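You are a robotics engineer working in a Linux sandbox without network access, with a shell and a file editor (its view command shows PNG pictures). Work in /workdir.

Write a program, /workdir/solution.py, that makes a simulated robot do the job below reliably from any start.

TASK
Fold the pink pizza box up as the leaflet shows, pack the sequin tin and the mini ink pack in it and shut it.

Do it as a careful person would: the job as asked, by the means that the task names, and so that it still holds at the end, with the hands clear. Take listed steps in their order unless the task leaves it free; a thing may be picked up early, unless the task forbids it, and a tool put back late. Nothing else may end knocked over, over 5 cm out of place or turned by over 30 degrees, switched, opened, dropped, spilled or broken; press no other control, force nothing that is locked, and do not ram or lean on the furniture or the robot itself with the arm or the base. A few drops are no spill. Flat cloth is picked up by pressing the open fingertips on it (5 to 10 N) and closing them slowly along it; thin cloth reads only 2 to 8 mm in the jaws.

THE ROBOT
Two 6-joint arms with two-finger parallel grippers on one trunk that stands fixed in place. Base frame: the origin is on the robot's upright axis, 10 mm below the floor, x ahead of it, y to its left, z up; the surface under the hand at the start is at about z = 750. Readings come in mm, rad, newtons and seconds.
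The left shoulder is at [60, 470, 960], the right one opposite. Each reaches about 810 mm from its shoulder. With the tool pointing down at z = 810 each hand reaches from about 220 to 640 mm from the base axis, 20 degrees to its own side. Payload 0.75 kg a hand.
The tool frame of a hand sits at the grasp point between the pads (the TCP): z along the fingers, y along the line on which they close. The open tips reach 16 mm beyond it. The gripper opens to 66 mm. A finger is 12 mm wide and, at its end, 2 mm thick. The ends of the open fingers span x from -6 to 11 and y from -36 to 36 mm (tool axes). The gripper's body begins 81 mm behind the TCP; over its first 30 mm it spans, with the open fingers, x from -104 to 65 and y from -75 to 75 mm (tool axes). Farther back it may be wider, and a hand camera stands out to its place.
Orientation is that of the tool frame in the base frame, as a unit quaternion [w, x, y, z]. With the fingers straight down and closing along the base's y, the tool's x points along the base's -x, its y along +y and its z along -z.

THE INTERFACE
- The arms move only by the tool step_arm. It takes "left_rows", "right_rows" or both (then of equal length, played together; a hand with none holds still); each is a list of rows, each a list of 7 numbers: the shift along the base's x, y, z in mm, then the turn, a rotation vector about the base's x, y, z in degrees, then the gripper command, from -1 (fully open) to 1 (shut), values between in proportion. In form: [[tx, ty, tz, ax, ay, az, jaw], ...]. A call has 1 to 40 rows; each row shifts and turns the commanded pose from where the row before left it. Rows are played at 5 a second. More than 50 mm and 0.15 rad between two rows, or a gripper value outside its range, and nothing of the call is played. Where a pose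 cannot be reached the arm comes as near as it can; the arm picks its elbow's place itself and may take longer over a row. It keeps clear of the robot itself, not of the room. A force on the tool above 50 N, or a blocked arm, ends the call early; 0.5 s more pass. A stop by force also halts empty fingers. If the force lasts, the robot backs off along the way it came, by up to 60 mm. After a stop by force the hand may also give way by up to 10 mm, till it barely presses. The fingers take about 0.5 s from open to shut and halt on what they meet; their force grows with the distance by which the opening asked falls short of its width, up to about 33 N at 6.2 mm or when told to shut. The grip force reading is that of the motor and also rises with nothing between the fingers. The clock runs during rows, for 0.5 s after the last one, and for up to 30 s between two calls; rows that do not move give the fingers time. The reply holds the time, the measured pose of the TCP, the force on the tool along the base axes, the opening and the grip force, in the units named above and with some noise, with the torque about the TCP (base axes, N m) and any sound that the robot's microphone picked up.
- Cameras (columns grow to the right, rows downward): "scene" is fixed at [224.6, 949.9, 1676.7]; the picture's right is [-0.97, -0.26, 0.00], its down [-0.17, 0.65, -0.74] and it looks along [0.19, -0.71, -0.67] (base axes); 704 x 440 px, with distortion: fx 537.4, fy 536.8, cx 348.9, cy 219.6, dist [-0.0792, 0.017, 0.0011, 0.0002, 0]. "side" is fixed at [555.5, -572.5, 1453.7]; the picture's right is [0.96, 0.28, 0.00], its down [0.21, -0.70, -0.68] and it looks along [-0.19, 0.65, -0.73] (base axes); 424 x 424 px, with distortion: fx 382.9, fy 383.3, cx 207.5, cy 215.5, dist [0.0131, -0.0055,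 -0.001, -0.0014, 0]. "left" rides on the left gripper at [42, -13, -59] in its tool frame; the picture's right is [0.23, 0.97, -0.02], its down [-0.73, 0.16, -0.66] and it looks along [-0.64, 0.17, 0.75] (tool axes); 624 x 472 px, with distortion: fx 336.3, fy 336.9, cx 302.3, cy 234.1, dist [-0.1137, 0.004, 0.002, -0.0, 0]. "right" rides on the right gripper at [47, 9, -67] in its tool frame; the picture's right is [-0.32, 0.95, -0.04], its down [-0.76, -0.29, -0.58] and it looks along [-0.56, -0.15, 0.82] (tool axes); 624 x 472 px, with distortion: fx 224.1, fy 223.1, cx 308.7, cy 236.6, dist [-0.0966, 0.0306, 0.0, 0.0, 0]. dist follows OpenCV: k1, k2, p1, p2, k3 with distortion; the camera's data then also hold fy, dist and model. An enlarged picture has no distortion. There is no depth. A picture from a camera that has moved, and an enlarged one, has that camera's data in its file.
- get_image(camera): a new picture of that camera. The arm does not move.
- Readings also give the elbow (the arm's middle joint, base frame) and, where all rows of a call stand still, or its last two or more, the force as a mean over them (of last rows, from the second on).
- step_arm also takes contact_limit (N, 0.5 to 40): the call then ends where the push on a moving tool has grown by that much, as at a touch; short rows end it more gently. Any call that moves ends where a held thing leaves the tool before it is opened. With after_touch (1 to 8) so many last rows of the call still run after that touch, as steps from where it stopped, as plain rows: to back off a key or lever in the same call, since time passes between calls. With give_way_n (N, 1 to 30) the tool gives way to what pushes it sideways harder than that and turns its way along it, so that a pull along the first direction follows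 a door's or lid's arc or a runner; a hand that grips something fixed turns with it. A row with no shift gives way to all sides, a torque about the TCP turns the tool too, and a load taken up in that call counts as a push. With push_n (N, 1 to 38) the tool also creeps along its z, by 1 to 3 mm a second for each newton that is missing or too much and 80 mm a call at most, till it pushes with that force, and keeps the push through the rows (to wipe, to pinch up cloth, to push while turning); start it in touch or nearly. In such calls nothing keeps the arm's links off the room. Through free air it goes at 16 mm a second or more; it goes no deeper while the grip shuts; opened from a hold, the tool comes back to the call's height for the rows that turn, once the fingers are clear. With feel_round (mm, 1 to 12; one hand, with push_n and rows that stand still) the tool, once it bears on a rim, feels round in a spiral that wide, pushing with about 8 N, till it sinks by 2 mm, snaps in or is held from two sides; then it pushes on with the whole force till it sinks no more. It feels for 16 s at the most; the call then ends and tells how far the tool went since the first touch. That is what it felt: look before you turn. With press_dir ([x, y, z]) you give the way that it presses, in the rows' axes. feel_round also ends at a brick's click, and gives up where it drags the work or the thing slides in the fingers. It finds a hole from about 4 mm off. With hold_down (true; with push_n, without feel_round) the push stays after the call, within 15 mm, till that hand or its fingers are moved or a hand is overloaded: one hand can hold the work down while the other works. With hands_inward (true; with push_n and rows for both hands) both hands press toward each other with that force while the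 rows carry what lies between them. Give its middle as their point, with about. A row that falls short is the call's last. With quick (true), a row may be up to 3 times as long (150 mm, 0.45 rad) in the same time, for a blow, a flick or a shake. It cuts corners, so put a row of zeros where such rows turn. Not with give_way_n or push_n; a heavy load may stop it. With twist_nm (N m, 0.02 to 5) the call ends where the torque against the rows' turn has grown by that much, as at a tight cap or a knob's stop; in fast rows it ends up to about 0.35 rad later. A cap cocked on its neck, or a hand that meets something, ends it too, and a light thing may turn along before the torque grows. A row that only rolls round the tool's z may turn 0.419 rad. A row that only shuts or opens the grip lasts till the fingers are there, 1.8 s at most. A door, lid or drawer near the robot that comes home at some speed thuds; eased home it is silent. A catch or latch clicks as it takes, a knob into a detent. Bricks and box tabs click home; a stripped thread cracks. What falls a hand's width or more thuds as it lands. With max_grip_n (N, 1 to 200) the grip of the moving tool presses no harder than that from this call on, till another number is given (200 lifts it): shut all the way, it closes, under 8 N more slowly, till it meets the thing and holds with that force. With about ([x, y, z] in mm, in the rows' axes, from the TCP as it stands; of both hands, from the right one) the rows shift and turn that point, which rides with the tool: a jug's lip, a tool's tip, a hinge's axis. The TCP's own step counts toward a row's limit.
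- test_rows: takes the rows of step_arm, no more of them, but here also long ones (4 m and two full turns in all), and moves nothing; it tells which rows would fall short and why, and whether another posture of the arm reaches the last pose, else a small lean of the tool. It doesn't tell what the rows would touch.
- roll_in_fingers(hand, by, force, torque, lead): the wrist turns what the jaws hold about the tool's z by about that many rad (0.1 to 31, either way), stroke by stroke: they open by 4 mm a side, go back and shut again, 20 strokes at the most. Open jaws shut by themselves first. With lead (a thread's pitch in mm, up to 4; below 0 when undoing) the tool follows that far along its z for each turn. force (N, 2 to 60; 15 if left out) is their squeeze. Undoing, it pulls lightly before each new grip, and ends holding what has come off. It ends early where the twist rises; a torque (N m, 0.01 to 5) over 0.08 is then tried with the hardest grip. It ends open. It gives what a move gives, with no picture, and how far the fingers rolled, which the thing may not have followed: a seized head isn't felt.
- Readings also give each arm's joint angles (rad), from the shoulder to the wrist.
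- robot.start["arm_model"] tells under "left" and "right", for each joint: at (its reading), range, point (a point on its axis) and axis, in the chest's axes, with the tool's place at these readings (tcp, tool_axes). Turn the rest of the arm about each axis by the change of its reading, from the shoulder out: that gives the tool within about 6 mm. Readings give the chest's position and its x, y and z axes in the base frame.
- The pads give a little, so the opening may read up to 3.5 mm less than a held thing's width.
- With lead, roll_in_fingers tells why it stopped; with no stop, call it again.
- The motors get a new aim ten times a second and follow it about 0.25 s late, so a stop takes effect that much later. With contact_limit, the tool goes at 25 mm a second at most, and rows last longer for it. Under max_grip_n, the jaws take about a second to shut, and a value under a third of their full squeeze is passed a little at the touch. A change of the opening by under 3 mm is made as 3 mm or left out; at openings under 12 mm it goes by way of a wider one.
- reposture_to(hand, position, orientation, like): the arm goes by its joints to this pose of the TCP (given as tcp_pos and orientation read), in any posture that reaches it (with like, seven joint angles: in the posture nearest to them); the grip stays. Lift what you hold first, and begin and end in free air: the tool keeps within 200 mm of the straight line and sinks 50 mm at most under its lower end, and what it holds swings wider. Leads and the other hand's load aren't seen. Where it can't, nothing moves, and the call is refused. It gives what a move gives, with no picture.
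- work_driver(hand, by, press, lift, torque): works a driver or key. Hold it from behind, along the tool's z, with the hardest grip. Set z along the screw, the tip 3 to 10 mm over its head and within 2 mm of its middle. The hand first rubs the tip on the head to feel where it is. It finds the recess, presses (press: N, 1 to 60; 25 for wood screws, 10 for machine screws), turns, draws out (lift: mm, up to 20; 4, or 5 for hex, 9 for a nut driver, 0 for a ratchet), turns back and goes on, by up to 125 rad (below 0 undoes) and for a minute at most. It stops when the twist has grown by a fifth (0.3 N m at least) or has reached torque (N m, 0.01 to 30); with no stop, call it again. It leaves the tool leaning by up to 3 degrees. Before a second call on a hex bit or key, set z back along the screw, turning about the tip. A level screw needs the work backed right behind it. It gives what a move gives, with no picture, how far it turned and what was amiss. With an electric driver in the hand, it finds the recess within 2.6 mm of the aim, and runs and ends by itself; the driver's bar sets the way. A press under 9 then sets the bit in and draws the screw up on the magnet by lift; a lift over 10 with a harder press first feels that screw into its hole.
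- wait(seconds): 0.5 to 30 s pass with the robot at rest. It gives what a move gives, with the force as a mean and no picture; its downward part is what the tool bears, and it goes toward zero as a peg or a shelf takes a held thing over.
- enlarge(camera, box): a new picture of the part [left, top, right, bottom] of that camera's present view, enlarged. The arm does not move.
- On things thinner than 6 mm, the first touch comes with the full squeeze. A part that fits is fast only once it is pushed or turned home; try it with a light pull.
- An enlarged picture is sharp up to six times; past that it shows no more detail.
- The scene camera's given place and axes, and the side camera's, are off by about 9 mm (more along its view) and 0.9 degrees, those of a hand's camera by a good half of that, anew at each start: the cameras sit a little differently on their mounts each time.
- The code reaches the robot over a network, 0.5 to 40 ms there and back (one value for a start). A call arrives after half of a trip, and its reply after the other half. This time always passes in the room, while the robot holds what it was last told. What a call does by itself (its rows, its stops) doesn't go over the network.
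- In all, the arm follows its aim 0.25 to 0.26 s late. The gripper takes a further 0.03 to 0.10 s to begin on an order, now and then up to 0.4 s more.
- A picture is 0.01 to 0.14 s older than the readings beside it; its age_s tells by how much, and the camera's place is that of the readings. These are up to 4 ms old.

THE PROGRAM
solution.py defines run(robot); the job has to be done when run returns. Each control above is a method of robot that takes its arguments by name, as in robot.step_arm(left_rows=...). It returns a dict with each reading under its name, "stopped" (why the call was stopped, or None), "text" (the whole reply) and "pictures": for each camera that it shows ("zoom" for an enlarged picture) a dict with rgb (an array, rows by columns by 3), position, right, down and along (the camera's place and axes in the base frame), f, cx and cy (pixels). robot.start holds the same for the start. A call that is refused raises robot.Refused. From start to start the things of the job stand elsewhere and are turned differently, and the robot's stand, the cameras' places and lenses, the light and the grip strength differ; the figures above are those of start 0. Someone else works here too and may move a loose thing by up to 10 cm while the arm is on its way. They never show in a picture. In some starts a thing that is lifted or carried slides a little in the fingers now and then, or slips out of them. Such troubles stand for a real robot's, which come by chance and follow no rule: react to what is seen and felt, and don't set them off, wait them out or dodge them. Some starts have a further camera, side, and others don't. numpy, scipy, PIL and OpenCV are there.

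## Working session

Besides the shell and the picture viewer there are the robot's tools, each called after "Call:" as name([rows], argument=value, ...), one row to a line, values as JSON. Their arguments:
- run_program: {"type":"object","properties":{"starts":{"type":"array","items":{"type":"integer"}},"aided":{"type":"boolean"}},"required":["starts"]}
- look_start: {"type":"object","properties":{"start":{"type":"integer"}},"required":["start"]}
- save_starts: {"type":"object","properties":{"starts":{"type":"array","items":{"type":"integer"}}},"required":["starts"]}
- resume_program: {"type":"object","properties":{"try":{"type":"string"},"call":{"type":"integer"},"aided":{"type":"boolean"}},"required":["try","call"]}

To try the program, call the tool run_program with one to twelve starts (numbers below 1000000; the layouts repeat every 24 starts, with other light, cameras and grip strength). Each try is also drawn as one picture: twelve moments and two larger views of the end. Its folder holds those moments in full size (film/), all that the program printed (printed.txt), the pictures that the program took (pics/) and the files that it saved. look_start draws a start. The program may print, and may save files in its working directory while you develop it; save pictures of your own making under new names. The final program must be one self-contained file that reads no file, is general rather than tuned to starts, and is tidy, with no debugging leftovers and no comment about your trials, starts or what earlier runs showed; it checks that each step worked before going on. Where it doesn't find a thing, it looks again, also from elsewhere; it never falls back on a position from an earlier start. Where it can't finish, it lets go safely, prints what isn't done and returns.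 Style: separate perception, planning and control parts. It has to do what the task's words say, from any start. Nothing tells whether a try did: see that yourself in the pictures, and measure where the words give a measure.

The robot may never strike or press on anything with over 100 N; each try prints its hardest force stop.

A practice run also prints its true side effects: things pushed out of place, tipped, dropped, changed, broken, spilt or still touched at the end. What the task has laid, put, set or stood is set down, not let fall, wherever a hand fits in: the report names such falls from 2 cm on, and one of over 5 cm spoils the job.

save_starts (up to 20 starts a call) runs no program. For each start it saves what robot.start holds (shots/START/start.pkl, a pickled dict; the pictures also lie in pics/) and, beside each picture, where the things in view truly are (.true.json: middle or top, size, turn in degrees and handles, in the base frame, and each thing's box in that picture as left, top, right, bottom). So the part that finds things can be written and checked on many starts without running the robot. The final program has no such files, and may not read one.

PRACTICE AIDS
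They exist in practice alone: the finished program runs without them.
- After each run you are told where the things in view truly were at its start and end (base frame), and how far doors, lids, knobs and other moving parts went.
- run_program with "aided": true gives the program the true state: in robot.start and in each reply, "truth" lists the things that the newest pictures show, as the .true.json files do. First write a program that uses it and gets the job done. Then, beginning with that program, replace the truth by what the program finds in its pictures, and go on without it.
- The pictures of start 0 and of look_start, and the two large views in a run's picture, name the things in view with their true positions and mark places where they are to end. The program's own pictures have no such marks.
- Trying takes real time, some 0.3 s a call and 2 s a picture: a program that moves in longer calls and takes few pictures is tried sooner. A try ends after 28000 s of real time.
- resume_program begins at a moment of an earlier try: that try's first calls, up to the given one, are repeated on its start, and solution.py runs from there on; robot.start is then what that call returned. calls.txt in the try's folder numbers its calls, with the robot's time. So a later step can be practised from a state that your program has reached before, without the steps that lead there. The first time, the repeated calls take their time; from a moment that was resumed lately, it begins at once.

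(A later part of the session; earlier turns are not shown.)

```bash
cd /workdir; ls; wc -l src/*.py dev/*.py; ls -d [0-9]*_start* runs/* 2>/dev/null | tail -20
```

```text
dev
old
pics
runs
shots
solution.py
src
src_056
src_058
src_059
start0
   284 src/a_geometry.py
   622 src/b_perception.py
   256 src/c_control.py
   580 src/d_planning.py
   468 src/e_job.py
    29 dev/c1.py
    37 dev/c2.py
    18 dev/c3.py
    12 dev/c4.py
    14 dev/calls.py
    10 dev/common.py
    29 dev/dry.py
     0 dev/e1.py
     8 dev/e2.py
    18 dev/e3.py
    25 dev/e4.py
     8 dev/ed.py
    29 dev/fake.py
    32 dev/feas.py
     8 dev/h1.py
    10 dev/hands.py
    60 dev/hooks.py
     8 dev/it.py
    43 dev/lib.py
    32 dev/looks.py
    19 dev/m1.py
    15 dev/m2.py
    10 dev/m3.py
    12 dev/m4.py
     9 dev/m5.py
    12 dev/mont.py
    12 dev/moved.py
    13 dev/p1.py
    18 dev/pics.py
    13 dev/sight.py
     6 dev/st.py
    18 dev/sv.py
     8 dev/t1.py
    18 dev/t2.py
    24 dev/tips.py
    18 dev/top.py
    11 dev/tr.py
    10 dev/wr.py
  2886 total
runs/058_start13
runs/058_start18
runs/058_start2
runs/058_start4
runs/058_start8
runs/058_start9
runs/059_start10
runs/059_start11
runs/059_start13
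runs/059_start14
runs/059_start15
runs/059_start16
runs/059_start17
runs/059_start18
runs/059_start19
runs/059_start2
runs/059_start8
runs/059_start9
runs/060_start13
runs/061_start13
```

```bash
cd /workdir; cat src/e_job.py
```

```text
from d_planning import *
# ======================================================================================
# The job: look, plan, move, check
# ======================================================================================

SIDE_WALLS = ('right side', 'left side')
EARS = ('right front ear', 'left front ear', 'right back ear', 'left back ear')
FRONT = ('front wall', 'wall top', 'inner wall')
LATCHED = FRONT + SIDE_WALLS + EARS[:2]
CLAMPED = {**dict.fromkeys(LATCHED, 90), 'wall top': 55, 'inner wall': 125}
SPRUNG = {'front wall': 50, 'wall top': 40, 'inner wall': 68, **dict.fromkeys(SIDE_WALLS, 82)}
GOOD_FIT = 0.58
HOLD_SECONDS = 12
ITEM_GRIP = 8


class Job:
    def __init__(self, robot):
        self.rig = Rig(robot)
        self.eyes = Eyes(robot, self.rig)
        self.card = Springback()
        self.box = self.fit = self.space = None
        self.loose, self.expected, self.prying_tilts = set(), {}, {}

    # ---- Looking ----

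    def go_look(self, hand, target, turned, height):
        T = viewpoint(self.rig.arms[hand], self.eyes.wide[hand].seat, target, turned, height)
        self.rig.travel(hand, T, self.clear_height, OPEN)
        self.rig.pause(hand)

    def survey(self):
        """Finds the flat blank, calibrates arms and cameras on it, and maps the table."""
        rig, eyes = self.rig, self.eyes
        for hand in SHOULDER:
            rig.anchor(hand)
            self.withdraw(hand)
        for first_aim in SURVEY_AIMS:
            survey = Survey()
            for hand in SHOULDER:
                for *turned, height in SURVEY[hand]:
                    aim = apply(survey.blank.frame, 50 * Y)[:2] if survey.blank else first_aim
                    self.go_look(hand, np.r_[aim, TABLE_GUESS], attitude(*turned), height)
                    survey.add(eyes.view(hand))
                self.withdraw(hand)
            for camera in eyes.fixed if survey.blank else ():
                survey.add(eyes.close_up(camera, survey.blank.all_corners()))
            if survey.settle():
                break
        else:
            raise Trouble('the flat box was not found')
        eyes.calibration, eyes.pink_levels = survey.calibration, survey.pink_levels()
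        rig.adopt(survey.calibration)
        self.box, self.space = survey.blank, Workspace(rig.arms, Table(survey))
        self.find_items(ITEMS, self.space.table.board.top)
        self.withdraw(RIGHT)

    def find_items(self, items, near):
        """Looks for things with the right hand's camera, first near a point and then all round."""
        views = []
        for *turned, height, reach in ITEM_SEARCH:
            self.go_look(RIGHT, near, attitude(*turned), height)
            views.append(self.eyes.close_up(RIGHT, near[None], reach))
            if len(views) > 1:
                found = {item: item.find(views, self.eyes.calibration, self.space.table) for item in items}
                if all(found.values()):
                    return self.space.things.update(found)
                views.append(self.eyes.view('scene'))
        raise Trouble(' and '.join(f'the {item.name}' for item in items if not found[item]) + ' could not be found')

    def look(self):
        """Sees where the box is and how it is folded, from elsewhere too if it shows badly."""
        expected, self.expected, best, before = self.expected, {}, (self.box, 0), self.box
        self.loose |= {*expected} & {*HINGES}
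        for *turned, height in BOX_SEARCH:
            self.box = best[0].but({key: expected[key] for key in expected if key not in HINGES and not best[1]})
            corners = self.box.all_corners()
            self.go_look(LEFT, (corners.min(0) + corners.max(0)) / 2, attitude(*turned), height)
            seen = self.eyes.tracker((LEFT, RIGHT, 'scene'), corners, height / 5).track(best[0], expected, self.loose)
            best = max(best, seen, key=lambda guess: guess[1])
            if best[1] > GOOD_FIT:
                break
        self.box, self.fit = best
        self.space.move_packed(self.box.frame @ inv(before.frame))
        if self.fit < 0.3:
            raise Trouble('the box could not be made out')

    def sight(self, hand, bends=()):
        """Checks that the box, with these bends, is still in place. Gives the motion to where this hand's camera sees it."""
        self.rig.pause(hand)
        box, unsure = self.box.but(bends), dict.fromkeys(bends, 3)
        tracker = self.eyes.tracker((hand, 'scene'), box.all_corners(), 90)
        seen = tracker.refine(box, {**PLACE_SPREADS, **unsure}, (8, 8, 4, 2)) if bends else tracker.relocate(box)
        if np.abs(seen.corners('base') - box.corners('base')).max() > 16:
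            raise Trouble('the box has been moved')
        del tracker.sights[1:]
        seen = tracker.refine(seen, {'x': 1, 'y': 1, 'yaw': 0.3, **unsure}, (4, 2))
        if bends: print(TAP.n, 'sight', f1([seen[k] - box[k] for k in ('x', 'y', 'yaw')]), f0([seen[k] for k in bends]), 'true', f1([truth_mapped(self)[k] - box[k] for k in ('x', 'y', 'yaw')] if TAP.T else []))
        return seen.frame @ inv(box.frame)

    # ---- Moving ----

    @property
    def clear_height(self):
        return max(self.box.top, self.box['z'] + 40) + 25 if self.box else TABLE_GUESS + 80

    def make_room(self, steps_for):
        """Moves the box, if need be, to where these steps can be done; gives the steps for it there."""
        for enough in (5, 2, -1, -4):
            move = self.space.plan_room(self.box, steps_for(self.box), enough)
            if not move:
                break
            goal, plan = move
            if self.space.under_board(self.box):
                self.rig.move(RIGHT, *self.begin(board_step(self.space.table.board))[0])
            else:
                self.withdraw(RIGHT)
            self.rig.move(LEFT, *self.begin((LEFT, [plan]))[0])
            self.withdraw(RIGHT)
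            self.expected = {key: goal[key] for key in ('x', 'y', 'yaw')}
            self.look()
        return steps_for(self.box)

    def choose(self, step):
        plan, margin = self.space.choose(*step)
        if margin < -12:
            raise Trouble(f'the {step[0]} hand has no room for its work')
        return plan

    def begin(self, step):
        """Goes to the start of a step, aims by sight from there, and gives the plan's other parts."""
        hand, plan = step[0], self.choose(step)
        self.rig.hover(hand, plan[0][0].T, self.clear_height, plan[0][0].jaw)
        (start,), *parts = displaced(plan, self.sight(hand))
        self.rig.descend(hand, start.T)
        self.rig.trim(hand)
        return parts

    def withdraw(self, hand):
        if np.linalg.norm(difference(self.rig.target(hand), PARKED[hand])[0]) > 1:
            self.rig.travel(hand, PARKED[hand], self.clear_height, OPEN)

    def recover(self):
        """After a stop: lets go and gets the hands clear."""
        for hand in SHOULDER:
            if self.rig.where(hand)[2, 3] < self.clear_height + 80:
                self.rig.let_go(hand)
            self.rig.anchor(hand)
        self.withdraw(RIGHT)

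    def until(self, done, action, failure, tries=4):
        """Acts and looks until the pictures show that it has worked. Both are told the number of the attempt."""
        for attempt in range(tries):
            if done(attempt):
                return
            try:
                action(attempt)
            except Trouble as trouble:
                print('Trying again:', trouble)
                self.recover()
            self.look()
        if not done(tries):
            raise Trouble(failure)

    def crease(self, step, name, rest):
        """Takes hold, bends, keeps the bend till the card has set, and lets go."""
        hand, (*bend, back) = step[0], self.begin(step)
        self.expected[name] = rest
        self.rig.move(hand, *chain(*bend))
        self.rig.wait(HOLD_SECONDS)
        show(self.rig, hand, 'crease ' + name)
        self.rig.move(hand, *back)

    def pry(self, name):
        """Lifts a flap off the table. After a miss, the hand's tilt is changed so that both fingertips will bear."""
        rig, tilt, outward = self.rig, self.prying_tilts.get(name, PRYING_TILT), self.box.hinge(name)[:3, 0]
        touch, *parts = self.begin(prying_step(self.box, name, tilt))
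        self.expected[name] = self.box[name]
        rig.move(LEFT, *touch)
        miss = rig.miss(LEFT) * [1, 1, 0]
        pinch, lift, leave, away = displaced(parts, shift(*miss), -miss @ outward)
        rig.move(LEFT, *pinch)
        show(rig, LEFT, 'pinch %.1f' % tilt, self.box.hinge(name))
        stuck_on_table = rig.squeeze(LEFT) < 3 and rig.miss(LEFT) @ outward > 4
        self.prying_tilts[name] = tilt + 0.7 if stuck_on_table else max(tilt - 0.3, -3.3)
        if not stuck_on_table:
            rig.move(LEFT, *lift)
            show(rig, LEFT, 'peak', self.box.hinge(name))
            if rig.squeeze(LEFT) > 1:
                self.expected[name] = self.card.rest(42)
                rig.wait(HOLD_SECONDS)
            rig.move(LEFT, *leave)
        rig.move(LEFT, *away)

    # ---- The leaflet's steps ----

    def fold_side_walls(self):
        def merit(name):
            return self.space.rate_places(self.box, side_wall_steps(self.box, name, self.card))[2].max()

        for name in sorted(SIDE_WALLS, key=merit, reverse=True):
            self.fold_side_wall(name)

    def fold_side_wall(self, name):
        peaks = []

        def fold(_):
            angle = self.box[name]
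            if peaks:
                self.card.learn(peaks[-1], angle)
            step = self.make_room(lambda box: side_wall_steps(box, name, self.card))[0]
            if self.box[name] < LEAST_FOR_FORK:
                return self.pry(name)
            peak = wall_peak(self.box[name], self.card)
            self.crease(step, name, self.card.rest(peak))
            peaks.append(peak)

        self.until(lambda _: self.box[name] > 87 - 5 * len(peaks) > 55, fold, f'the {name} does not stay up', 18)
        self.card.learn(peaks[-1], self.box[name])

    def fold_ears(self):
        self.make_room(lambda box: [holding_step(box)] + [ear_step(box, name, 147, 88) for name in EARS])
        for name in EARS:
            self.fold_ear(name)
        self.withdraw(RIGHT)

    def fold_ear(self, name):
        peaks = []

        def fold(attempt):
            peak = min(self.card.peak(88), 150 + 3 * attempt)
            if self.box[name] > 88:
                peak = 2 * 88 - peak
            hold, ear = self.make_room(lambda box: [holding_step(box), ear_step(box, name, peak, 88)])
            if self.rig.target(RIGHT)[2, 3] > self.box['z'] + 20:
                self.rig.move(RIGHT, *self.begin(hold)[0])
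            self.crease(ear, name, 88)
            peaks.append(peak)

        def done(attempt):
            if peaks:
                self.card.learn(peaks.pop(), self.box[name])
            return abs(self.box[name] - 89) < 4 + 3 * attempt

        self.until(done, fold, f'the {name} does not stay folded')

    def raise_front_wall(self):
        def lift(_):
            if sum(self.box[name] for name in FRONT) < LEAST_FOR_FORK:
                self.make_room(lambda box: [prying_step(box, 'inner wall')])
                return self.pry('inner wall')
            hold, draw_up = self.make_room(raising_steps)
            self.rig.move(LEFT, *self.begin(hold)[0])
            self.crease(draw_up, 'front wall', self.card.rest(63))
            self.expected['inner wall'] = 7
            self.withdraw(RIGHT)

        self.until(lambda _: self.box['front wall'] > 22, lift, 'the front wall does not come up', 18)

    def roll_inner_wall(self):
        rig, clicks = self.rig, self.rig.clicks

        def roll(_):
            steadying, rolling, _ = self.make_room(rolling_steps)
            hold, off = self.begin(steadying)
            rig.move(LEFT, *hold)
            self.box = self.box.but({'right side': 90})
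            before, (sweep, over, clamp, leave) = self.box, self.begin(rolling)
            self.loose |= {*FRONT}
            self.expected = {'front wall': 50, 'inner wall': 65, 'right side': 82}
            rig.move(RIGHT, *sweep)
            show(rig, RIGHT, 'swept')
            rig.follow({RIGHT: over})
            rig.relax(RIGHT)
            show(rig, RIGHT, 'rolled')
            rig.move(RIGHT, *clamp)
            rig.move(LEFT, *off)
            show(rig, RIGHT, 'clamped')
            try:
                if 3 < rig.width(RIGHT) < 10 and rig.miss(RIGHT)[2] < 10:
                    self.latch(difference(plan_rolling(self.box, 0)[-2][-1].T, rig.where(RIGHT))[0])
            finally:
                self.box = self.box.but({name: 90 if rig.clicks > clicks else before[name] for name in LATCHED})
                self.expected = {'front wall': 90} if rig.clicks > clicks else self.expected
            rig.move(RIGHT, *leave)
            self.withdraw(RIGHT)

        self.until(lambda _: rig.clicks > clicks and abs(self.box['front wall'] - 90) < 8, roll,
                   'the inner wall does not click into its slots')
        self.note_latched()

    def note_latched(self):
        self.box = self.box.but(dict.fromkeys(LATCHED, 90))
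        self.loose -= {*LATCHED}

    def latch(self, drift):
        """Presses the clamped wall down till both of its tabs have clicked."""
        rig, clicks = self.rig, self.rig.clicks
        self.box = self.box.but({'x': self.box['x'] + drift[0], 'y': self.box['y'] + drift[1], **CLAMPED})
        (ready,), near, _, leave = plan_latching(self.box)
        rig.travel(LEFT, ready.T, self.clear_height, SHUT)
        for aside in (0, 0, 3, -3, 1.5):
            if rig.clicks >= clicks + 2:
                break
            rig.move(LEFT, *near)
            press = displaced(plan_latching(self.box, aside), self.sight(LEFT))[2]
            rig.trim(LEFT)
            try:
                for way in press:
                    if rig.clicks < clicks + 2 and rig.where(LEFT)[2, 3] > way.T[2, 3] - 12:
                        rig.move(LEFT, way, way)
                        show(rig, LEFT, 'press %d' % way.push)
            except Trouble:
                rig.anchor(LEFT)
        rig.move(LEFT, *leave)

    def fold_back_wall(self):
        def fold(_):
            self.crease(self.make_room(lambda box: [tipping_step(box)])[0], 'back wall', self.card.rest(70))

        self.until(lambda _: self.box['back wall'] > 22, fold, 'the back wall does not stay up')
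        self.loose |= {'lid', 'lid flap'}
        if self.fit < GOOD_FIT:
            self.check_front_wall()

    def check_front_wall(self):
        """Looks whether the inner wall has sprung out of its slots, and if so rolls it in again."""
        self.box = self.box.but(SPRUNG)
        self.loose |= {*LATCHED}
        self.look()
        if self.box['front wall'] < 70:
            self.roll_inner_wall()
        self.note_latched()

    def fold_lid(self):
        for side in ('right', 'left'):
            self.fold_wing(side)

        def fold_flap(_):
            self.crease(self.make_room(lambda box: [flap_step(box, 94, 53)])[0], 'lid flap', 53)

        self.until(lambda _: self.box['lid flap'] > 38, fold_flap, 'the lid flap does not stay folded')

    def fold_wing(self, side):
        name = side + ' lid wing'

        def fold(attempt):
            peak = min(self.card.peak(96), 157) + 3 * attempt
            pinning, folding = self.make_room(lambda box: [pinning_step(box), wing_step(box, side, peak, 90)])
            pin, unpin = self.begin(pinning)
            self.rig.move(RIGHT, *pin)
            self.crease(folding, name, 92)
            self.rig.move(RIGHT, *unpin)
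            self.withdraw(RIGHT)

        self.until(lambda attempt: self.box[name] > 91 - 1.5 * attempt, fold, f'the {name} does not stay folded')

    def pack(self, item):
        rig, things = self.rig, self.space.things

        def put_in(_):
            self.make_room(lambda box: [setting_step(box, TIN.shape.size, SLOTS[TIN])] + closing_steps(box))
            self.withdraw(LEFT)
            self.look_closely(item)
            (ready, down, carry, over), (_, set_down, leave) = self.space.plan_packing(item, self.box)
            rig.travel(RIGHT, ready[0].T, 0, ready[0].jaw)
            rig.move(RIGHT, *down)
            rig.grip(RIGHT, SHUT, max_grip_n=ITEM_GRIP)
            try:
                for ways in (carry[:1], carry[1:], over, set_down):
                    show(rig, RIGHT, 'carry')
                    if not self.holds(item):
                        raise Trouble(f'the {item.name} is not in the fingers')
                    if ways is over:
                        self.sight(RIGHT)
                    rig.move(RIGHT, *ways, carrying=ways is not set_down)
            except Trouble:
                if self.holds(item):
                    rig.travel(RIGHT, down[0].T, over[0].T[2, 3], SHUT)
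                raise
            show(rig, RIGHT, 'set')
            rig.grip(RIGHT, leave[0].jaw, max_grip_n=200)
            rig.move(RIGHT, *leave)
            things[item] = Block(self.box.frame @ shift(SLOTS[item], 0, 18), things[item].size)

        def done(_):
            self.find_items([item], things[item].top)
            return lies_in(things[item], self.box)

        self.until(done, put_in, f'the {item.name} is not in the box', 5)
        self.space.packed.append(item)

    def look_closely(self, item):
        """Finds a thing anew from just above it, in the posture in which it will be taken."""
        (ready,), *_ = self.space.plan_packing(item, self.box)[0]
        self.rig.travel(RIGHT, ready.T, self.clear_height, OPEN)
        self.rig.pause(RIGHT)
        self.rig.trim(RIGHT)
        view = self.eyes.close_up(RIGHT, self.space.things[item].top[None], 70)
        seen = item.find_again(view, self.eyes.calibration.camera(view), self.space.things[item])
        print('   seen', f1(item.last), seen and seen.top - self.space.things[item].top)
        if not seen:
            raise Trouble(f'the {item.name} has been moved')
        self.space.things[item] = seen

    def holds(self, item):
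        return -10 < self.rig.width(RIGHT) - self.space.things[item].size[1] < 7

    def shut(self):
        rig = self.rig

        def close(attempt):
            pinning, closing, tucking = self.make_room(closing_steps)
            pin, unpin = self.begin(pinning)
            rig.move(RIGHT, *pin)
            over, (ready, push, *tuck) = self.begin(closing)[0], self.choose(tucking)
            self.expected = {'back wall': 89, 'lid': 91, 'lid flap': 88}
            rig.move(LEFT, *over[:-2])
            rig.follow({LEFT: over[-2:]})
            show(rig, LEFT, 'over')
            rig.move(RIGHT, *unpin, *ready)
            rig.follow({LEFT: repeat(over[-1]), RIGHT: push}, 9)
            show(rig, RIGHT, 'pushed')
            down, home, leave, *tuck = displaced([*self.choose(closing)[2:], *tuck], self.sight(RIGHT, HALF_SHUT))
            self.tuck_flap(down, *tuck)
            rig.move(LEFT, *home)
            rig.wait(30 if attempt else HOLD_SECONDS)
            show(rig, LEFT, 'home')
            rig.move(LEFT, *leave)
            self.withdraw(RIGHT)

        self.until(lambda _: self.box['back wall'] + self.box['lid'] > 172, close, 'the lid does not stay shut')

    def tuck_flap(self, lower, push, guide, back):
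        """Lowers the lid while its flap is held in. If the flap lands on the front wall, it is nudged off it."""
        rig = self.rig
        rig.follow({LEFT: lower[:1] * len(push) + lower + lower[-1:], RIGHT: push + guide + guide[-1:]}, 9)
        for nudge in range(2, 15, 2):
            show(rig, LEFT, 'down'); show(rig, RIGHT, ' right')
            if rig.miss(LEFT)[2] < 3:
                break
            rig.follow({LEFT: lower[-1:] * 2, RIGHT: repeat(Way(shift(*nudge * self.box.frame[:3, 1]) @ guide[-1].T))}, 9)
        else:
            raise Trouble('the lid does not go down')
        rig.relax(LEFT, RIGHT)
        rig.move(RIGHT, *back)


def run(robot):
    job = Job(robot)
    stages = [('find the box and the things', job.survey),
              ('fold the side walls up', job.fold_side_walls),
              ('fold the ears in', job.fold_ears),
              ('raise the front wall', job.raise_front_wall),
              ('roll the inner wall into its slots', job.roll_inner_wall),
              ('fold the back wall', job.fold_back_wall),
              ('fold the wings and the flap of the lid', job.fold_lid),
              ('pack the sequin tin', lambda: job.pack(TIN)),
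              ('pack the mini ink pack', lambda: job.pack(INK_PACK)),
              ('shut the box', job.shut)]
    for number, (_, stage) in enumerate(stages):
        try:
            stage()
        except (Trouble, robot.Refused) as trouble:
            print(f'Stopped: {trouble}. Not done: ' + '; '.join(name for name, _ in stages[number:]) + '.')
            job.recover()
            return
    print('The box is folded, packed and shut.')
```

```bash
cd /workdir; cat src/c_control.py
```

```text
from a_geometry import *
# ======================================================================================
# Control
# ======================================================================================

OPEN, SHUT = 66, 0
PUSH_STEP = 8.5
JOINT_STIFFNESS = np.array([150, 210, 220, 50, 60, 20.])


class Trouble(Exception):
    """A step could not be done as planned."""


class Way:
    """A waypoint: the hand's pose, its opening, and a downward push at `at` along the tool's y."""

    def __init__(self, T, jaw=None, push=0, at=0, speed=25, spin=6):
        self.T, self.jaw, self.push, self.at, self.speed, self.spin = T, jaw, push, at, speed, spin


class Arm:
    """Turns true poses into rows that make up for the arm's zero errors, sag and friction."""

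    def __init__(self, hand):
        self.hand = hand
        self.zero_error, self.footing = np.zeros(6), np.eye(4)
        self.jaw, self.push = OPEN, 0
        self.trim, self.behind = np.zeros((2, 6))
        self.command = self.aim = self.heading = self.torque = None

    def restart(self, command, joints):
        self.command, self.aim, self.push = command, joints, 0
        self.heading, self.torque, self.trim, self.behind = np.zeros((4, 6))

    def pose_at(self, joints):
        return self.footing @ forward(self.hand, joints + self.zero_error)

    @property
    def target(self):
        return self.pose_at(self.aim)

    def joints_at(self, T):
        """The joint readings at which the hand truly has these poses."""
        return inverse(self.hand, inv(self.footing) @ T) - self.zero_error

    def solve(self, T):
        q = self.joints_at(T)
        return q if np.all((q > JOINT_LOW) & (q < JOINT_HIGH)) else None

    def above(self, T, height):
        """The pose raised to this height, and drawn in as far as the arm's reach needs."""
        raised = shift(z=max(0, height - T[2, 3])) @ T
        inward = unit((SHOULDER[self.hand] - T[:3, 3]) * [1, 1, 0])
        poses = (shift(*inward * way) @ raised for way in range(0, 100, 5))
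        return next((T for T in poses if self.solve(T) is not None), raised)

    def command_before(self, rows):
        T = self.command
        for row in rows[::-1]:
            T = pose(exp(-np.radians(row[3:6])) @ T[:3, :3], T[:3, 3] - row[:3])
        return T

    def rows_to_joints(self, q, push=0, at=0):
        T, points, axes = arm_chain(self.hand, q)
        torque = np.cross(axes, apply(T, at * Y) - points) @ (-push * Z) / 1000
        change = q - self.aim + self.behind + (torque - self.torque) / JOINT_STIFFNESS
        self.heading = np.clip(self.heading + change / np.radians(0.06), -1, 1)
        self.aim, self.torque, self.push = q, torque, push
        g = gravity_torques(self.hand, q)
        friction = np.radians([0.18, 0.41 + 0.115 * abs(g[1] - torque[1]), 0.5, 0.17, 0.28, 0.19])
        sag = np.radians([0, 0.17 + 0.18 * g[1], 0.42, 0.8 * g[3], 0.4 * g[4] - 0.06, 0])
        lead = self.trim - sag + friction * self.heading + torque / JOINT_STIFFNESS
        command = forward(self.hand, q + lead) @ inv(TCP_TO_TIP)
        step, rotation = difference(self.command, command)
        self.command = command
        n = int(max(np.linalg.norm(step) / 49, np.linalg.norm(rotation) / 0.148)) + 1
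        return [[*map(float, np.r_[step, np.degrees(rotation)] / n), float(1 - 2 * self.jaw / OPEN)]] * n

    def rows_along(self, ways):
        """Rows for straight moves through the waypoints, in which the push changes gently."""
        here, push, plan = self.target, self.push, []
        for way in ways:
            step, rotation = difference(here, way.T)
            n = int(max(np.linalg.norm(step) / way.speed, np.degrees(np.linalg.norm(rotation)) / way.spin,
                        abs(way.push - push) / PUSH_STEP)) + 1
            for t in np.arange(1, n + 1) / n:
                q = self.solve(pose(exp(rotation * t) @ here[:3, :3], here[:3, 3] + step * t))
                if q is None or np.abs(q - (plan[-1][0] if plan else self.aim)).max() > 1:
                    raise Trouble(f'the {self.hand} arm cannot reach {np.round(way.T[:3, 3])}')
                push += np.clip(way.push - push, -PUSH_STEP, PUSH_STEP)
                plan.append((q, push, way))
            here = way.T
        rows = []
        for q, push, way in plan:
            self.jaw = self.jaw if way.jaw is None else way.jaw
            rows += self.rows_to_joints(q, push, way.at)
        return rows

    def rows_swinging(self, T):
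        """Rows for a straight move in free air in which the wrist's joints turn evenly."""
        start, end, here = self.aim, self.solve(T), self.target
        if end is None:
            raise Trouble(f'the {self.hand} arm cannot reach {np.round(T[:3, 3])}')
        step = T[:3, 3] - here[:3, 3]
        n = int(max(np.linalg.norm(step) / 28, np.abs(end - start).max() / 0.12)) + 1
        rows = []
        for t in np.arange(1, n + 1) / n:
            even = start + (end - start) * t
            q = self.solve(pose(self.pose_at(even)[:3, :3], here[:3, 3] + step * t))
            rows += self.rows_to_joints(even if q is None or np.abs(q - even).max() > 0.6 else q)
        return rows


def padded(rows):
    """The hands' rows at equal length: the hand that is done first holds still."""
    count = max(map(len, rows.values()))
    return {hand: r + [[0.] * 6 + r[-1][6:]] * (count - len(r)) for hand, r in rows.items()}


class Rig:
    """The robot's two arms."""

    def __init__(self, robot):
        self.robot, self.reply = robot, robot.start
        self.arms = {hand: Arm(hand) for hand in SHOULDER}
        self.clicks = 0
        for hand in SHOULDER:
            self.restart(hand)

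    def joints(self, hand):
        return read_joints(self.reply, hand)

    def where(self, hand):
        return self.arms[hand].pose_at(self.joints(hand))

    def target(self, hand):
        return self.arms[hand].target

    def miss(self, hand):
        """How far the hand is from its target."""
        return difference(self.target(hand), self.where(hand))[0]

    def width(self, hand):
        return self.reply[hand + '_grip_width']

    def squeeze(self, hand):
        return self.reply[hand + '_grip_force']

    def adopt(self, calibration):
        for hand, arm in self.arms.items():
            arm.zero_error, arm.footing = calibration.zero_error(hand), calibration.footing(hand)

    def order(self, hand, T):
        """Gives the arm an absolute command, from which rows can be reckoned."""
        x, y, z, w = Rotation.from_matrix(T[:3, :3]).as_quat().tolist()
        try:
            self.reply = self.robot.reposture_to(hand=hand, position=T[:3, 3].tolist(), orientation=[w, x, y, z],
                                                 like=self.reply[hand + '_joint angles'])
        except self.robot.Refused as refusal:
            self.restart(hand)
            raise Trouble(refusal)

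    def restart(self, hand):
        self.arms[hand].restart(read_tcp(self.reply, hand), self.joints(hand))

    def anchor(self, hand):
        T = shift(z=15) @ read_tcp(self.reply, hand)
        with suppress(Trouble):
            self.order(hand, T)
            self.arms[hand].restart(T, self.joints(hand))

    def play(self, rows, carrying=False, **options):
        """Plays rows of one or both hands. A stop resets the commands of both; an idle hand gets its own back.

        Card that is being folded may lose touch with a finger, which stops the call. The rows then go on.
        """
        rows, done = padded(rows), 0
        while done < max(map(len, rows.values())):
            self.reply = self.robot.step_arm(**{hand + '_rows': r[done:done + 40] for hand, r in rows.items()}, **options)
            self.clicks += str(self.reply.get('heard')).count('click')
            fault = self.reply['stopped'] or next((key for key in self.reply if 'out of reach' in key), None)
            lost = fault and not carrying and re.search(r'row (\d+).*left the tool', fault)
            done += int(lost.group(1)) if lost else 40
            if fault: print('FAULT', TAP.n, fault[:90])
            for hand, arm in self.arms.items() if fault else ():
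                if lost or hand not in rows:
                    self.order(hand, arm.command_before(rows.get(hand, [])[done:]))
                else:
                    self.restart(hand)
            if fault and not lost:
                raise Trouble(fault)

    def move(self, hand, *ways, **options):
        self.play({hand: self.arms[hand].rows_along(ways)}, **options)

    def hover(self, hand, T, height, jaw):
        """Goes up to at least this height and over to above the pose."""
        arm = self.arms[hand]
        if arm.target[2, 3] < height - 1:
            self.move(hand, Way(arm.above(arm.target, height)))
        arm.jaw = jaw
        self.play({hand: arm.rows_swinging(arm.above(T, height))})

    def descend(self, hand, T):
        drop = self.target(hand)[2, 3] - T[2, 3]
        if drop > 0.5:
            self.move(hand, *(Way(shift(z=min(z, drop)) @ T) for z in (50, 12)), Way(T, speed=6))

    def travel(self, hand, T, height, jaw):
        self.hover(hand, T, height, jaw)
        self.descend(hand, T)

    def grip(self, hand, jaw, **options):
        self.arms[hand].jaw = jaw
        self.play({hand: [[0.] * 6 + [float(1 - 2 * jaw / OPEN)]] * 2}, **options)

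    def pause(self, hand):
        self.grip(hand, self.arms[hand].jaw)

    def let_go(self, hand):
        """After a stop: opens, and backs out along the fingers and upward."""
        arm = self.arms[hand]
        with suppress(Trouble):
            self.move(hand, Way(shift(z=2) @ arm.target))
        with suppress(Trouble):
            self.grip(hand, min(OPEN, max(arm.jaw, self.width(hand) + 18)), max_grip_n=200)
        with suppress(Trouble):
            self.move(hand, Way(arm.above(arm.target @ shift(z=-40), arm.target[2, 3] + 60), speed=10))

    def wait(self, seconds):
        self.reply = self.robot.wait(seconds=seconds)

    def trim(self, hand):
        """In free air: learns by how much the joints miss their aim. A command that has gone astray is renewed."""
        arm = self.arms[hand]
        if np.linalg.norm(self.miss(hand)) > 9:
            print('ASTRAY', TAP.n, self.miss(hand))
            self.order(hand, arm.command)
        arm.trim = np.clip(arm.trim + 0.8 * (arm.aim - self.joints(hand)), -0.01, 0.01)

    def follow(self, ways, force=6):
        """The hands pass their waypoints in step, and make up for the give of the arms up to about this force."""
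        limit = force * np.array([0.6, 0.6, 0.4, 0.2, 0.2, 0.03]) / JOINT_STIFFNESS
        arms = [self.arms[hand] for hand in ways]
        for step in zip(*ways.values()):
            self.play({arm.hand: arm.rows_along([way]) for arm, way in zip(arms, step)})
            for arm in arms:
                arm.behind = arm.aim - self.joints(arm.hand)
                arm.trim = np.clip(arm.trim + 0.6 * arm.behind, -limit, limit)
        for arm in arms:
            arm.behind = np.zeros(6)

    def relax(self, *hands):
        for hand in hands:
            self.arms[hand].trim = np.zeros(6)
```

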